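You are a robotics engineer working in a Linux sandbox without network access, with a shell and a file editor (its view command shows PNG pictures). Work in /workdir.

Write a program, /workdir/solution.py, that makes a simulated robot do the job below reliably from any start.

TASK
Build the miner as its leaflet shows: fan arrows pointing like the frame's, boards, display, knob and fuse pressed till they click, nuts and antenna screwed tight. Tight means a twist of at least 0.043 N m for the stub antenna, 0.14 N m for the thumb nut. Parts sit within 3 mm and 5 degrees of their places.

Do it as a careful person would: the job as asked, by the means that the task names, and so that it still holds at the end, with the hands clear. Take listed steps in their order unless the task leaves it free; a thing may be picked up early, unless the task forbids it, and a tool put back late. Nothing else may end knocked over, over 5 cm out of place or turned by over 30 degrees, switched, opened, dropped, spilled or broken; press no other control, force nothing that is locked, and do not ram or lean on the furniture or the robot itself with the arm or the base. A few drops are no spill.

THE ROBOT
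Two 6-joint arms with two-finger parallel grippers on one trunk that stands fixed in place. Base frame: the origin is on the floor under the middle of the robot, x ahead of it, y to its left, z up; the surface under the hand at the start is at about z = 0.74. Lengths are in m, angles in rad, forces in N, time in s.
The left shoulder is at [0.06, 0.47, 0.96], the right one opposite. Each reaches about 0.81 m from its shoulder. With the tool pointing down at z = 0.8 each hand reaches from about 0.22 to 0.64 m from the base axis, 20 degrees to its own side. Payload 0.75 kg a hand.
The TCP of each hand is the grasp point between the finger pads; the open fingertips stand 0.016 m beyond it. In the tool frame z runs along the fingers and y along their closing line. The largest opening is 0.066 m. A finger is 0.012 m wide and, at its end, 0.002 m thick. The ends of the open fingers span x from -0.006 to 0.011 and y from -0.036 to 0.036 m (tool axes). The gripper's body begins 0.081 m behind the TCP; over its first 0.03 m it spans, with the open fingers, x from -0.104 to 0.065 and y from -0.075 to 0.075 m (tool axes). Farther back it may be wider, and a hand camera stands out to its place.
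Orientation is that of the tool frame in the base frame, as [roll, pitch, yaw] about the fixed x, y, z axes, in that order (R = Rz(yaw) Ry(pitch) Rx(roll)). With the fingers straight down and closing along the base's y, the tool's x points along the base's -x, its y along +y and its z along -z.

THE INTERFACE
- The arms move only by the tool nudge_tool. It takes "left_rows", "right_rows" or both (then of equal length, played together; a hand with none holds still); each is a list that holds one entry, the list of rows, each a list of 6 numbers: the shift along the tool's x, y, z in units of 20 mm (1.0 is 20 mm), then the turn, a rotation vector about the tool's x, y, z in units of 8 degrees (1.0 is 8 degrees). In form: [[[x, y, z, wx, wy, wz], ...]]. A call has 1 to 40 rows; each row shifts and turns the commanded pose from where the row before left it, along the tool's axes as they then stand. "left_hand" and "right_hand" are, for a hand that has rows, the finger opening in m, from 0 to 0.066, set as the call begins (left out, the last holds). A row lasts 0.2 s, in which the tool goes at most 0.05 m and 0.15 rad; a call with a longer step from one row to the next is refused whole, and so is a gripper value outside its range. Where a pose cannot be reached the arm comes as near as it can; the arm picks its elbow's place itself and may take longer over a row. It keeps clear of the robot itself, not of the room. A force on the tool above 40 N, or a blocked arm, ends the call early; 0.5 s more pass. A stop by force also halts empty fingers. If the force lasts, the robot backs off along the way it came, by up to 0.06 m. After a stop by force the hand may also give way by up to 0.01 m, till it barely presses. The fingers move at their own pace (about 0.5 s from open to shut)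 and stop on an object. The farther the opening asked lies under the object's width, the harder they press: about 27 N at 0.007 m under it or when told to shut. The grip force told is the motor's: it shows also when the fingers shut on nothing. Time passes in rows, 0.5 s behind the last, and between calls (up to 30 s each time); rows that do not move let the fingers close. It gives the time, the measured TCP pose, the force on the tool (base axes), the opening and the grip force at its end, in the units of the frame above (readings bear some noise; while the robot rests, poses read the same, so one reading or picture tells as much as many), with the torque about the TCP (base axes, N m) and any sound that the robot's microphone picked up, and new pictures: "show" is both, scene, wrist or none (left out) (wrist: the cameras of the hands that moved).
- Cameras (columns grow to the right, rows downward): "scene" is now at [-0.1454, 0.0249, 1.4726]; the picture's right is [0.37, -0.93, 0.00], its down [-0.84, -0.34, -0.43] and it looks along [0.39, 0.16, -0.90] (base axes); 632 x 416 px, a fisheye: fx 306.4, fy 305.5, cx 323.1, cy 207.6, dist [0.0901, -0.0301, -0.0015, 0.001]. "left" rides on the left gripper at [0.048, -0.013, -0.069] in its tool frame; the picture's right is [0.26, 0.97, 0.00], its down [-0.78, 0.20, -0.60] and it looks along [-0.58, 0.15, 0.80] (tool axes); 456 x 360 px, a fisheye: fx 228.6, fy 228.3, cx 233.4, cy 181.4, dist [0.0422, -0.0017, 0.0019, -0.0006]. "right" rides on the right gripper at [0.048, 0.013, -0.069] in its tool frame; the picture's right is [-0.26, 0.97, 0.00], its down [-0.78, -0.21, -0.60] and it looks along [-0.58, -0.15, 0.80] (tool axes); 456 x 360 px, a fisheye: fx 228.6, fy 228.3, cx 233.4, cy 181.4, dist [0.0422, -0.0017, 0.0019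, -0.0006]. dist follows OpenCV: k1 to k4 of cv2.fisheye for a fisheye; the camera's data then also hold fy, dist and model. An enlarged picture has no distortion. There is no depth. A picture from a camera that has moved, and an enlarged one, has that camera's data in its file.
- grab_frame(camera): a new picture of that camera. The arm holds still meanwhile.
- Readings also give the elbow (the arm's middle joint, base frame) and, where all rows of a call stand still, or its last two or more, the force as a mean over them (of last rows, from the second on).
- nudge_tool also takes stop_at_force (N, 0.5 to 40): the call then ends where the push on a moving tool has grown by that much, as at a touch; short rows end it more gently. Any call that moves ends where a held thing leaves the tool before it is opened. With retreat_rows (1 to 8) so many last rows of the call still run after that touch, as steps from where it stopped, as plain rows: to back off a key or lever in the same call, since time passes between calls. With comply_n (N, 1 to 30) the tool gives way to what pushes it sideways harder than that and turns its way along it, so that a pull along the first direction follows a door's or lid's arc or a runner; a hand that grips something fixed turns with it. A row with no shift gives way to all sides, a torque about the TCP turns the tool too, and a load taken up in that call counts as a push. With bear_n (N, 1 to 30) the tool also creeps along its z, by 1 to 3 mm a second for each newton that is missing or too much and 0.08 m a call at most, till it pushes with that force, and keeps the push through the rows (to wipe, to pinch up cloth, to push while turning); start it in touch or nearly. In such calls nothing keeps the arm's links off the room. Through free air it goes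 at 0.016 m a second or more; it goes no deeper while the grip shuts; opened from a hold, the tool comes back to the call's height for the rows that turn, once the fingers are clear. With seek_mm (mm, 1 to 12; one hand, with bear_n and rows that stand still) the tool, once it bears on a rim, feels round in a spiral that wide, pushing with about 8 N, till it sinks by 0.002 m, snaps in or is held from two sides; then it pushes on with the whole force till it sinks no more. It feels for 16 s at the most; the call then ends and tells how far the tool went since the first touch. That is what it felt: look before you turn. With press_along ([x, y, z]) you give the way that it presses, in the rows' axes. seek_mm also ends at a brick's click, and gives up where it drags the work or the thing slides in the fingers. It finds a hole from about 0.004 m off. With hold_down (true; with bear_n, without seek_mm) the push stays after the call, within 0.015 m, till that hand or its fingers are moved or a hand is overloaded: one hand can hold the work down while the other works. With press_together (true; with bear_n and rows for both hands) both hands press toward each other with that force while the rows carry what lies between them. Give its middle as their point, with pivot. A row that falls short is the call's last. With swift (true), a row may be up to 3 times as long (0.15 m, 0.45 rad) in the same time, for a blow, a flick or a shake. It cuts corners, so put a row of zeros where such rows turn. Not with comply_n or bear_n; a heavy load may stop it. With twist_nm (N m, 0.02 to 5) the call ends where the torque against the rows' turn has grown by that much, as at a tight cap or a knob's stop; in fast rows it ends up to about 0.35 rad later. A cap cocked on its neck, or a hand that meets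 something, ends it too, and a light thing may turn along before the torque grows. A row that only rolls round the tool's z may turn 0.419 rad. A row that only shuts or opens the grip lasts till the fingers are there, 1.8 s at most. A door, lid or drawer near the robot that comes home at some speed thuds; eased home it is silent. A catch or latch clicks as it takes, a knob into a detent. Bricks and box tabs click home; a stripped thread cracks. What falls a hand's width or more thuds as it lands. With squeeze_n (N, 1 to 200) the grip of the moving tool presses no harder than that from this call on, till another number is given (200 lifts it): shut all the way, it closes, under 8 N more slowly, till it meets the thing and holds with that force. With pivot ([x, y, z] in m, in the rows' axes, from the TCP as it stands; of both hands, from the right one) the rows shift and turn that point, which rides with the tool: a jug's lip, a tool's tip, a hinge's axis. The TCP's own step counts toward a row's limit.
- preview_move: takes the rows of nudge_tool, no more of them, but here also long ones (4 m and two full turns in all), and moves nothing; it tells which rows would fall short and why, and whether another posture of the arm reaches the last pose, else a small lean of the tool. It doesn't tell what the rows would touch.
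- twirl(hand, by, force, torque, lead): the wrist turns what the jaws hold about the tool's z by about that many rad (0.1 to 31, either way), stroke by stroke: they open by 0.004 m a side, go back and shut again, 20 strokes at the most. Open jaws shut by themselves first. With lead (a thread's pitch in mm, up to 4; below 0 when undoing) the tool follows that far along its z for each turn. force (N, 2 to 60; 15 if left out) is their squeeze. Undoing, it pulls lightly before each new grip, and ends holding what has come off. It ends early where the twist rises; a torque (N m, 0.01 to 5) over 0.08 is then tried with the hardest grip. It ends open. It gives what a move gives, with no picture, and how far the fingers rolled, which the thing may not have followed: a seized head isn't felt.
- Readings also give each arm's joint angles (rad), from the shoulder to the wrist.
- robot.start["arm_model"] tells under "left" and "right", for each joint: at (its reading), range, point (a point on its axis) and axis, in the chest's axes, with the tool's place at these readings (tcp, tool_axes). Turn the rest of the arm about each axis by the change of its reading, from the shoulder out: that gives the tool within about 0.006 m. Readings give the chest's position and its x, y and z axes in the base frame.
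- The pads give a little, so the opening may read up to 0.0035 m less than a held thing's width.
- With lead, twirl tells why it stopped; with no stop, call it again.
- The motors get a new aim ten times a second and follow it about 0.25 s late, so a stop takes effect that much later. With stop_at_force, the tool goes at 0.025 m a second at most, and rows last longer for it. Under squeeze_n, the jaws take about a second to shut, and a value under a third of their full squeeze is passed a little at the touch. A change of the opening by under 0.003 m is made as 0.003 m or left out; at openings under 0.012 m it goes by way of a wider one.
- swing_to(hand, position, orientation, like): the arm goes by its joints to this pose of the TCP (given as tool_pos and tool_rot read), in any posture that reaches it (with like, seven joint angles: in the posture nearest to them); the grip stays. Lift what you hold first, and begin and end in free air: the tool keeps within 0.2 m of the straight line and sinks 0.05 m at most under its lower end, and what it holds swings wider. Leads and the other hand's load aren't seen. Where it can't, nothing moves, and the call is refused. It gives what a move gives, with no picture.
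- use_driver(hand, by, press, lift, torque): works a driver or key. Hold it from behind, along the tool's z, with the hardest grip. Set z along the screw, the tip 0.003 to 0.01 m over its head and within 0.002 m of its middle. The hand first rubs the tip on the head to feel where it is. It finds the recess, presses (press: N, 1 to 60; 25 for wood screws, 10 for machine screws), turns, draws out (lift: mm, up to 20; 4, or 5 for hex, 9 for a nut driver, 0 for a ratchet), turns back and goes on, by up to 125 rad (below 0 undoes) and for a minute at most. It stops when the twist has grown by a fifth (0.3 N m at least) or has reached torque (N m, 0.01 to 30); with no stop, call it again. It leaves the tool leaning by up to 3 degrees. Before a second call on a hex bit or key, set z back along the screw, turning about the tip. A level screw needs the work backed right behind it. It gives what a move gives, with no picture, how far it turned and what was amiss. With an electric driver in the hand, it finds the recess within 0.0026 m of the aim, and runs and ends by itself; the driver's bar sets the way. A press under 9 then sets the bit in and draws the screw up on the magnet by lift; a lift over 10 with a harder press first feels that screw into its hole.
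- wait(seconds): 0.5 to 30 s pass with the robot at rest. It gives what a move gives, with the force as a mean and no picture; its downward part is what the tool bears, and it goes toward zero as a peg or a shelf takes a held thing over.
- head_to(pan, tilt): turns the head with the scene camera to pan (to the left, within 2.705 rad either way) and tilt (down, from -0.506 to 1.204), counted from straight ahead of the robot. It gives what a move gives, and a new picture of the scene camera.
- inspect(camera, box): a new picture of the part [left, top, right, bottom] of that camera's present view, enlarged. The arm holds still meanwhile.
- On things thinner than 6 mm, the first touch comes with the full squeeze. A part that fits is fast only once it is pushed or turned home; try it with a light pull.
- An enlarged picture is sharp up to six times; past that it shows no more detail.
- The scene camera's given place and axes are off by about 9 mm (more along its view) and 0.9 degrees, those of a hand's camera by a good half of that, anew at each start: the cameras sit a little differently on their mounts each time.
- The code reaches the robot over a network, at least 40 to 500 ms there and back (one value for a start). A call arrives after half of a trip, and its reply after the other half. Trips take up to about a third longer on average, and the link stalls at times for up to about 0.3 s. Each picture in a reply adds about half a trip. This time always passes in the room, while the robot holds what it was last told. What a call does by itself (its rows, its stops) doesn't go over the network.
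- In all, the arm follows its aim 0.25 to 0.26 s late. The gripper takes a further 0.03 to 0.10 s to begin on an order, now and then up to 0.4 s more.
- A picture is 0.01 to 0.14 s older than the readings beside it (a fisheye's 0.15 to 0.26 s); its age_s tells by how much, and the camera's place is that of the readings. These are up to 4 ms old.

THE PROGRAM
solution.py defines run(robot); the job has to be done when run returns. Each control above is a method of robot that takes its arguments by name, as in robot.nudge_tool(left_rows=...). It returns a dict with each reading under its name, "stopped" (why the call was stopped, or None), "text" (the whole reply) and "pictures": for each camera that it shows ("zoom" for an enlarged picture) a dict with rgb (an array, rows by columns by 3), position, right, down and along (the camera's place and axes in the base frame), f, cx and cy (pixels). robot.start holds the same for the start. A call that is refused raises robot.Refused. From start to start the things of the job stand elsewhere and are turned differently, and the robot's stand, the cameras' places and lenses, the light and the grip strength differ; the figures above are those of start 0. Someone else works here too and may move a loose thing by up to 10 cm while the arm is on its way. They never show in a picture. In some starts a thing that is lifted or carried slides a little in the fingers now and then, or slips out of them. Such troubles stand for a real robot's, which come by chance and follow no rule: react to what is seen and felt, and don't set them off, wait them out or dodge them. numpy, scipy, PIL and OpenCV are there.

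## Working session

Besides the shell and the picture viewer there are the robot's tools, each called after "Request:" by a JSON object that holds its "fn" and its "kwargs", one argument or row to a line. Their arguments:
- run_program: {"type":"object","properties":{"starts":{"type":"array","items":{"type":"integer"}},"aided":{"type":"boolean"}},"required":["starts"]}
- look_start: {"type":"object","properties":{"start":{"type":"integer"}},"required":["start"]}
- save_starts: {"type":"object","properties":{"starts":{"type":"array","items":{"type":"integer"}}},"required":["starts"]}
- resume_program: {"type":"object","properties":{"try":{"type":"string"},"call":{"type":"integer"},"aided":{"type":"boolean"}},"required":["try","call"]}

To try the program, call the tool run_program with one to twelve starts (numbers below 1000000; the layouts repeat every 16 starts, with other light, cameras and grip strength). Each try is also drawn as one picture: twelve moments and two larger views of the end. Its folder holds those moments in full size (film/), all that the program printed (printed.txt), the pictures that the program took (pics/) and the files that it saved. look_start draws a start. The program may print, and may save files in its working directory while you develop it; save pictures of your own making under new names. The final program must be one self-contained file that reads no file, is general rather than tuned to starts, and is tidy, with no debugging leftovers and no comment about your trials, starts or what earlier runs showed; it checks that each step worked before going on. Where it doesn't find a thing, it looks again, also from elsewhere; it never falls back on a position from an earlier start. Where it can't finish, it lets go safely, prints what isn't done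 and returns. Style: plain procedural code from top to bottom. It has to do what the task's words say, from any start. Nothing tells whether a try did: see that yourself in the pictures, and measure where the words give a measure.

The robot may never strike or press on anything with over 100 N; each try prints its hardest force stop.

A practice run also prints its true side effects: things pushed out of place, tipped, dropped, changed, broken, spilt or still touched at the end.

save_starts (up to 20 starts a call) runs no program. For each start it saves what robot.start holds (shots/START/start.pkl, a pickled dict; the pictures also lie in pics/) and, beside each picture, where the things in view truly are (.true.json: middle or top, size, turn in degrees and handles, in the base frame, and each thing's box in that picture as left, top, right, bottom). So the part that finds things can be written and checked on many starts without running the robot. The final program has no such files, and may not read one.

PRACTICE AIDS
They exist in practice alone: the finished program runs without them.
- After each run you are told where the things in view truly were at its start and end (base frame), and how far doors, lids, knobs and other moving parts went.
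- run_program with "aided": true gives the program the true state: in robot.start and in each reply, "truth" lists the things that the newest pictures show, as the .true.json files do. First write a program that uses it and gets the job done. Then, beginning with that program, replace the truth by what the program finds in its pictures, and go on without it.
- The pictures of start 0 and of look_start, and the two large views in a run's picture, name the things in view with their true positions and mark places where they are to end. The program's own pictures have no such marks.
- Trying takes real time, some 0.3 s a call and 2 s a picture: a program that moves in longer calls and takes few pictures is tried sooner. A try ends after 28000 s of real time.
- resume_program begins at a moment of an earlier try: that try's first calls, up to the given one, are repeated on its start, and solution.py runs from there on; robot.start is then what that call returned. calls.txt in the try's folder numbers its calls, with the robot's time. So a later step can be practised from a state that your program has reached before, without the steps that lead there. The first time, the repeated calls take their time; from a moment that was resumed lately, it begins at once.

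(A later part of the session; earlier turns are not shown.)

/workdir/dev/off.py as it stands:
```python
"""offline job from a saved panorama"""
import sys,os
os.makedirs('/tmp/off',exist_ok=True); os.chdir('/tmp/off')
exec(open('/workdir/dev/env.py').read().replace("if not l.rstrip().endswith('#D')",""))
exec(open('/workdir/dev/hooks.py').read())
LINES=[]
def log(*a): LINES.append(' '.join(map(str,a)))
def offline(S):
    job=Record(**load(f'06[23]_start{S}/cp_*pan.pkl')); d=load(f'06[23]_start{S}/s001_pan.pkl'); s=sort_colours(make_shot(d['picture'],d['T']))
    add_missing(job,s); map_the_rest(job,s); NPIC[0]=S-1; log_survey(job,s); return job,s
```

```bash
cat /tmp/bash_jobs.1000/0fa87042f455/stdout | head -150; cat /tmp/bash_jobs.1000/0fa87042f455/stderr | tail; cd /workdir; wc -l src/*.py dev/*.py
```

```text
[0.61 0.28 0.74] [0.13 0.03 0.28] 24.571752534660394
[ 0.7  -0.15  0.74] [0.16 0.03 0.26] 31.586414190924163
16 47 s [300. -20.] 180 >framL1/0 FAIL[hash board @[211. 248.] -102 l:10 room-1.1 stand lean20 seat0, r:reach0] barR4/20 >nutR7/10 >anteR6/10 fuseR13/46
17 11 s [360. -40.] 60 >framR3/0 paneL6/30 nutR4/0
18 53 s [320.  20.] 15 >framR1/0 >nutR7/20 >boarR1/9 FAIL[thumb nut @[ 383. -234.] -0 l:reach0, r:162 room6.4 table lean38 seatinf] fuseR9/46
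19 109 s [320.  40.] -165 >framL1/0 FAIL[hash board @[203. 303.] -95 l:6 room-9.5 stand lean3 seat0, r:reach0] >deckR1/5 >nutR7/20 >boarR0/4 FAIL[thumb nut unseen] >dispR16/20 >anteR7/10 >fuseR15/0 fuseR9/46
20 34 s [280.  60.] 90 >nutL0/0 >framL3/20 fuseR13/46
21 106 s [260.  20.] 90 >framR4/0 fanL8/20 >barR14/30 >barR16/38 >nutL11/38 >fuseR15/0 fuseR9/46
22 30 s [260.  20.] 90 >barL1/0 >framL1/0 fuseR9/46
23 56 s [280.   0.] 75 >boarR1/10 >framL2/10 fuseR15/38
24 28 s [300.  20.] 0 >framL1/10 >fanL8/30 deckR4/26 boarR7/20 fuseR9/46
25 55 s [320.  40.] 15 >framL1/0 >deckR1/3 FAIL[bus bar unseen] >nutR10/20 fuseR11/30
26 38 s [280.  40.] 90 >framL0/0 >nutL6/10 FAIL[display unseen] fuseR10/38
27 41 s [300. -20.] -15 >nutR0/0 >framR2/0 deckR5/30 fuseR15/46
28 20 s [300. -20.] 0 >deckR2/10 >framL2/0 barL4/30 >anteR7/20
29 61 s [300.   0.] 180 >framR1/10 >nutL11/38 >fuseR26/38 fuseR10/46
30 29 s [300. -20.] 0 >barR1/0 >framR2/0 fuseR13/46
31 24 s [300. -20.] 0 >framR1/0 fuseR9/46
   139 src/10_math.py
   100 src/20_solids.py
   140 src/30_models.py
   206 src/40_vision.py
    79 src/50_kin.py
    56 src/52_kinds.py
   179 src/55_motion.py
   113 src/60_sight.py
    51 src/62_locate.py
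   166 src/65_plan.py
   200 src/66_find.py
   136 src/68_stock.py
    70 src/70_start.py
   217 src/72_choose.py
   332 src/75_handle.py
   114 src/80_job.py
    18 dev/an1.py
     9 dev/an2.py
    10 dev/an3.py
    95 dev/base0.py
    15 dev/cal1.py
    31 dev/cal2.py
    23 dev/calset.py
    15 dev/crop.py
    13 dev/det.py
    13 dev/env.py
    24 dev/errmodel.py
     7 dev/fing1.py
    17 dev/fing2.py
    32 dev/fing3.py
    12 dev/fit_board.py
    12 dev/fit_frame.py
    71 dev/hooks.py
   108 dev/lib.py
    20 dev/mont.py
    10 dev/off.py
   102 dev/pmodels.py
    24 dev/r1.py
    32 dev/reach1.py
    19 dev/rect.py
    18 dev/sag.py
    86 dev/sfm.py
    11 dev/sh.py
    48 dev/sim.py
     6 dev/sub.py
    28 dev/survey.py
    19 dev/t_cal.py
    21 dev/t_fan.py
    32 dev/t_ins.py
    23 dev/t_l0.py
     3 dev/t_pan.py
    15 dev/t_steer.py
    12 dev/t_views.py
  3352 total
```

```bash
cd /workdir; cat src/72_choose.py; cat dev/sim.py; cat dev/all.sh
```

```text
# ---------------------------------------------------------------- choosing hand, grasp and place

FERRY_COST = 5.0
CELL, CORNER = 2 * MM, np.array([0.0, -0.8])


def strain(arm, T):
    """How awkward it is to hold the tool at the poses T; infinite where the arm cannot."""
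    q = posture(arm, T)
    lean, spare = np.arccos(np.clip(-T[..., 2, 2], -1, 1)), leeway(arm, q)
    cost = (lean / (25 * DEG)) ** 2 + (np.maximum(0.95 - q[..., 2], 0) / 0.33) ** 2 + (np.maximum(0.2 - spare, 0) / 0.15) ** 2
    return np.where(spare > 0.02, cost, np.inf)


def least_opening(width):
    return np.clip(width + 7, 13, 66)


def hold_costs(arm, k, places, above, scene=None):
    """The cost of each grasp (columns) of a part at each place (rows) and `above` it, with its room in the scene."""
    T = places[:, None] @ k.grasps
    cost = np.maximum(strain(arm, T), strain(arm, raised(T, above)))
    for width in np.unique(k.widths) if scene is not None else ():
        i = np.nonzero(np.isfinite(cost) & (k.widths == width))
        if len(i[0]):
            room = hand_room(arm, T[i], least_opening(width), scene)
            cost[i] += np.where(room > 0.1 * MM, (np.maximum(3 * MM - room, 0) / (3 * MM)) ** 2, np.inf)
    return cost + 2.0 * ~k.fine


def clearance(thing):
    """How high over its grasp the hand has to be for the fingertips to pass over a thing."""
    return (thing.model.high[2] - (thing.kind.grasps[0] @ FINGERTIPS)[2, 3]) / MM + 20


def starts(thing):
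    """The turns in which a thing can be taken. A small one may also be taken askew, as it swings round between the fingers."""
    k = thing.kind
    if thing.rack or len(k.turns) > 2 or norm(k.model.high - k.model.low) > 0.1:
        return k.turns
    pivots = (thing.T @ k.turns @ k.grasps[0] @ FINGERTIPS)[:, :3, 3]
    return np.concatenate([inv(thing.T) @ pose(pivots, rz(a * DEG)) @ pose(-pivots) @ thing.T @ k.turns for a in (0, 18, -18)])


def pick_costs(job, arm, thing, scene=None):
    """The cost of each grasp (columns) of a thing in each of its starts (rows)."""
    scene = obstacles(job, [thing]) if scene is None else scene
    costs = hold_costs(arm, thing.kind, thing.T @ starts(thing), clearance(thing), scene)
    costs[len(thing.kind.turns):] += 4
    return costs


def seat_costs(arm, k, seats, scene=None):
    """The cost of each grasp (last axis) in each turn of a part on each of the seats."""
    places = raised(seats[:, None] @ k.turns, k.drop)
    cost = hold_costs(arm, k, places.reshape(-1, 4, 4), k.depth + 14, scene).reshape(len(seats), len(k.turns), -1)
    if k.twist and len(k.turns) > 2:
        cost += np.abs(STROKE - arm.side * posture(arm, places[:, :, None] @ k.grasps)[..., 5]) / 2
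    return np.where(~k.fine | ((k.twist > 0) & (k.grasps[:, 2, 2] > -0.999)), np.inf, cost)


def fitted(job, name):
    return [t for t in job.things if t.name == name and t.state == "fitted"]


def free_seats(job, k):
    taken = [t.place for t in fitted(job, k.name)]
    return [n for n in range(len(k.seats)) if n not in taken]


def seat_options(job, arm, thing):
    k = thing.kind
    seats = fitted(job, k.base)[0].T @ k.seats[free_seats(job, k)]
    return seat_costs(arm, k, seats, obstacles(job, [thing]))


def direct_plan(job, thing):
    """The easiest way to take a thing to a seat in one go."""
    plans = []
    for arm in job.arms:
        picks, seats = pick_costs(job, arm, thing), seat_options(job, arm, thing)
        g = (picks.min(0) + 1.5 * seats.min((0, 1))).argmin()
        place, turned = np.unravel_index(seats[..., g].argmin(), seats.shape[:2])
        plans.append(Record(thing=thing, arm=arm, grasp=g, cost=picks[:, g].min() + 1.5 * seats[..., g].min(),
                            start=starts(thing)[picks[:, g].argmin()], spot=None,
                            place=free_seats(job, thing.kind)[place], turned=thing.kind.turns[turned]))
    return min(plans, key=lambda p: p.cost)


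def table_map(scene):
    """How far each cell of the table is from the things of a scene."""
    free = np.ones((500, 800), np.uint8)
    for m, T in scene:
        cells = np.round((apply(T, m.outline)[:, :2] - CORNER) / CELL).astype(np.int32)
        cv2.fillConvexPoly(free, cv2.convexHull(cells[:, ::-1].copy()), 0)
    return cv2.distanceTransform(free, cv2.DIST_L2, 5) * CELL


def footprint_room(table, m, places):
    sides = [np.linspace(a, b, int((b - a) / (12 * MM)) + 2) for a, b in zip(m.low, m.high)]
    points = np.array(np.meshgrid(sides[0], sides[1], sides[2][[0, -1]])).reshape(3, -1).T
    cells = np.round((carried(places, points)[..., :2] - CORNER) / CELL).astype(int)
    return table[tuple(np.moveaxis(np.clip(cells, 0, np.array(table.shape) - 1), -1, 0))].min(-1)


def table_spots(xs, ys, turns):
    x, y, yaw = (a.ravel() for a in np.meshgrid(xs, ys, np.arange(turns) * 2 * np.pi / turns))
    return pose(np.c_[x, y, np.full(len(x), TABLE)], rz(yaw))


def spot_costs(arm, thing, spots, scene=None):
    """The cost of each grasp (columns) of a thing on each spot (rows) of the table, which is taken as bare without a scene."""
    k = thing.kind
    room = np.array([hand_room(arm, spots[0] @ G, least_opening(width), []) for G, width in zip(k.grasps, k.widths)])
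    return np.where(room > 0.1 * MM, hold_costs(arm, k, spots, clearance(thing), scene), np.inf)


def ferry_plan(job, thing, spots, later, reserved=()):
    """The easiest way to set a thing down on one of the spots; later(spots, scene) is what each will cost afterwards."""
    k, scene = thing.kind, obstacles(job, [thing]) + list(reserved)
    room = footprint_room(table_map(scene), k.model, spots)
    spots, room = spots[room > 14 * MM], room[room > 14 * MM]
    options = []
    if len(spots):
        awkward = (np.maximum(55 * MM - room, 0) / (25 * MM)) ** 2 + 2 * norm(spots[:, :2, 3] - thing.T[:2, 3])
        extra = later(spots, None) + awkward
        for arm in job.arms:
            picks = pick_costs(job, arm, thing)
            options += [(c, n, arm, picks) for n, c in enumerate((picks.min(0) + spot_costs(arm, thing, spots)).min(1) + extra)]
    best = Record(cost=np.inf)
    for least, n, arm, picks in sorted(options, key=lambda o: o[0])[:150]:
        if least >= best.cost - 0.3:
            break
        spot = spots[n:n + 1]
        cost = picks.min(0) + spot_costs(arm, thing, spot, scene)[0] + later(spot, scene) + awkward[n]
        if cost.min() < best.cost:
            g = cost.argmin()
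            best = Record(thing=thing, arm=arm, grasp=g, start=starts(thing)[picks[:, g].argmin()], spot=spot[0], cost=cost[g])
    return best


def resting_spots(k):
    spots = table_spots(np.arange(0.25, 0.56, 0.025), np.arange(-0.45, 0.46, 0.03), 12)
    return spots @ k.rests[0] if k.rests else spots[:0]


def onward_costs(job, thing, seats):
    """Tells what it costs to take a thing from a spot onward, given the cost of each grasp there for each arm."""
    return lambda spots, scene: np.min([(spot_costs(arm, thing, spots, scene) + 1.5 * seat).min(1)
                                        for arm, seat in zip(job.arms, seats)], axis=0)


def best_plan(job, things):
    """The easiest next move toward fitting one of these things: straight to a seat, or to a handier spot first."""
    plan = min((direct_plan(job, thing) for thing in things), key=lambda p: p.cost)
    for thing in things if plan.cost > FERRY_COST else ():
        seats = [seat_options(job, arm, thing).min((0, 1)) for arm in job.arms]
        ferry = ferry_plan(job, thing, resting_spots(thing.kind), onward_costs(job, thing, seats))
        ferry.cost += FERRY_COST
        plan = min(plan, ferry, key=lambda p: p.cost)
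    return plan


def seats_on_frame(k):
    return k.seats if k.base == "frame" else seats_on_frame(KINDS[k.base])[0] @ k.seats


def work_costs(job, places):
    """How hard the whole job would be with the frame at each of these places."""
    total = np.zeros(len(places))
    for k in list(KINDS.values())[1:]:
        seats = (places[:, None] @ seats_on_frame(k)).reshape(-1, 4, 4)
        plain = Record(**{**vars(k), "turns": k.turns[:2]})
        costs = 1.5 * np.stack([seat_costs(arm, plain, seats).min(1).reshape(len(places), len(k.seats), -1) for arm in job.arms], 2)
        picks = [np.array([pick_costs(job, arm, t, []).min(0) for arm in job.arms]) for t in job.things if t.kind is k]
        picks += [np.array([[FERRY_COST], [0.0]])] * (len(k.seats) - len(picks))
        each = [(costs + (np.minimum(p, p.min() + FERRY_COST + 1) if k.rests else p)).min((2, 3)) for p in picks]
        total += np.min([sum(np.minimum(e[:, n], 100) for e, n in zip(each, order))
                         for order in permutations(range(len(k.seats)))], axis=0)
    return total


MINER = model([box(BLACK, -85, 85, -45, 45, 0, 100)])


def can_take(job, thing, scene):
    return any(np.isfinite(pick_costs(job, arm, thing, scene)).any() for arm in job.arms)


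def work_place(job):
    """Where the frame is best built on, and the loose parts that have to be moved first. Its own place is the first in line."""
    frame = job.frame
    parts = [t for t in job.things if t is not frame and t.kind and t.kind.rests]
    fixed = obstacles(job, parts + [frame])
    places = table_spots(np.arange(0.26, 0.47, 0.02), np.arange(-0.08, 0.17, 0.02), 24)
    places = np.r_[frame.T[None], places[footprint_room(table_map(fixed), FRAME, places) > 20 * MM]]
    room = footprint_room(table_map(fixed), FRAME, places)
    near = np.array([footprint_room(table_map([(t.model, t.T)]), FRAME, places) < 30 * MM for t in parts]).reshape(-1, len(places))
    near[:, 0] = False
    picks = [pick_costs(job, arm, frame).min(0) for arm in job.arms]
    least = work_costs(job, places) + (np.maximum(45 * MM - room, 0) / (15 * MM)) ** 2 + 4 * near.sum(0)
    least[1:] += 3 + np.min([(p + spot_costs(arm, frame, places[1:])).min(1) for arm, p in zip(job.arms, picks)], axis=0)
    best = Record(cost=np.inf)
    for n in np.argsort(least)[:60]:
        if least[n] >= best.cost:
            break
        if n and np.isinf([p + spot_costs(arm, frame, places[n:n + 1], fixed) for arm, p in zip(job.arms, picks)]).all():
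            continue
        first = [t for t, flags in zip(parts, near) if flags[n] or not can_take(job, t, job.scenery + [(MINER, places[n])])]
        stuck = [t for t in first if not can_take(job, t, job.scenery + [(FRAME, frame.T)])]
        cost = least[n] + 4 * (len(first) - near[:, n].sum()) + 50 * len(stuck)
        if cost < best.cost:
            best = Record(cost=cost, T=places[n], new=n > 0, first=first)
    log('work place', best.T[:2, 3], heading(best.T) / DEG, best.cost, 'stay', least[0], [t.name for t in best.first])  #D
    return best


"""offline plan simulation"""
exec(open('/workdir/dev/off.py').read())
OUT=[]
def survey(job): job.surveyed=True
def look_around(job,name): pass
def stage(*a): pass
def lean(T): return round(np.arccos(np.clip(-T[2,2],-1,1))/DEG)
def carry_out(job,p):
    if not np.isfinite(p.cost): raise Trouble('inf plan')
    t,k=p.thing,p.thing.kind; job.surveyed=False; T=t.T@p.start@k.grasps[p.grasp]
    tag=t.name.split()[-1][:4]+p.arm.name[0].upper()
    if p.spot is None:
        b=fitted(job,k.base)[0]; s=k.seats[p.place]@p.turned; t.T,t.on_frame,t.state,t.place=b.T@s,b.on_frame@s,'fitted',p.place
        if p.cost>3.5: OUT.append(f'{tag}{p.cost:.0f}/{lean(T)}')
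    else:
        t.T=p.spot; OUT.append(f'>{tag}{p.cost:.0f}/{lean(T)}')
def why(job,t):
    k=t.kind; out=[]
    named=[('stand',(STAND,pose()))]+[('scen',x) for x in job.scenery]+[(o.name,(o.model,o.T)) for o in job.things if o is not t]
    for arm in job.arms:
        T=((t.T@k.turns)[:,None]@k.grasps).reshape(-1,4,4); W=np.tile(k.widths,len(k.turns)); c0=strain(arm,T); c=np.maximum(c0,strain(arm,raised(T,clearance(t)))); ok=np.flatnonzero(np.isfinite(c))
        if not len(ok): out.append(f'{arm.name[0]}:reach{np.isfinite(c0).sum()}'); continue
        r=[hand_room(arm,T[i],least_opening(W[i]),[x for _,x in named]) for i in ok]; i=ok[np.argmax(r)]
        n=min([('table',[])]+[(n,[x]) for n,x in named],key=lambda a:hand_room(arm,T[i],least_opening(W[i]),a[1]))[0]
        out.append(f'{arm.name[0]}:{len(ok)} room{max(r)/MM:.1f} {n} lean{lean(T[i])}'+(f' seat{seat_options(job,arm,t).min():.0f}' if k.base else ''))
    return f'@{(t.T[:2,3]/MM).round()} {heading(t.T)/DEG:.0f} '+', '.join(out)
for L in map(int,sys.argv[1:]):
    job=Record(**pickle.load(open(f'/tmp/off/job{L}.pkl','rb'))); OUT.clear(); t0=time.time()
    for t in job.things:
        if t.kind: t.kind=KINDS[t.name]; t.model=t.kind.model
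    job.frame=loose(job,'frame')[0]; F=[t for t in pickle.load(open('/workdir/dev/truth.pkl','rb'))[L%16] if t['name']=='miner frame'][0]
    A=pose((*F['centre'][:2],TABLE),rz(F['yaw']*DEG))@inv(job.frame.T); A=pose(apply(A,job.frame.T[:3,3])-job.frame.T[:3,3])
    for t in job.things: t.T=A@t.T
    job.scenery=[(m,A@T) for m,T in job.scenery]
    unpack_racks(job); job.surveyed=True
    try: bring_frame(job)
    except Trouble as e: OUT.append('FAIL frame '+why(job,job.frame)); job.frame.T=pose((.3,-.02,TABLE)); job.things=[t for t in job.things if t is job.frame or not t.kind or t.rack or norm(t.T[:2,3]-(.3,-.02))>.12]
    job.frame.state='fitted'; f=job.frame.T
    for k in list(KINDS.values())[1:]:
        for _ in range(5):
            if not free_seats(job,k): break
            try: carry_out(job,next_plan(job,k.name))
            except Trouble as e:
                OUT.append('FAIL['+k.name+(' '+why(job,loose(job,k.name)[0])+']' if loose(job,k.name) else ' unseen]'))
                t=(loose(job,k.name) or [None])[0]
                if t is None: t=new_thing(k.name,pose()); job.things.append(t)
                n=free_seats(job,k)[0]; b=fitted(job,k.base)[0]; t.T,t.on_frame,t.state,t.place=b.T@k.seats[n],b.on_frame@k.seats[n],'fitted',n
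    print(L,round(time.time()-t0),'s',(f[:2,3]/MM).round(),round(heading(f)/DEG),' '.join(OUT))
#!/bin/bash
# all.sh script first last: runs on two cores
export OMP_NUM_THREADS=1 OPENBLAS_NUM_THREADS=1
seq $2 $3 | xargs -P2 -n4 python3 /workdir/dev/$1 2>&1 | sort -n
```

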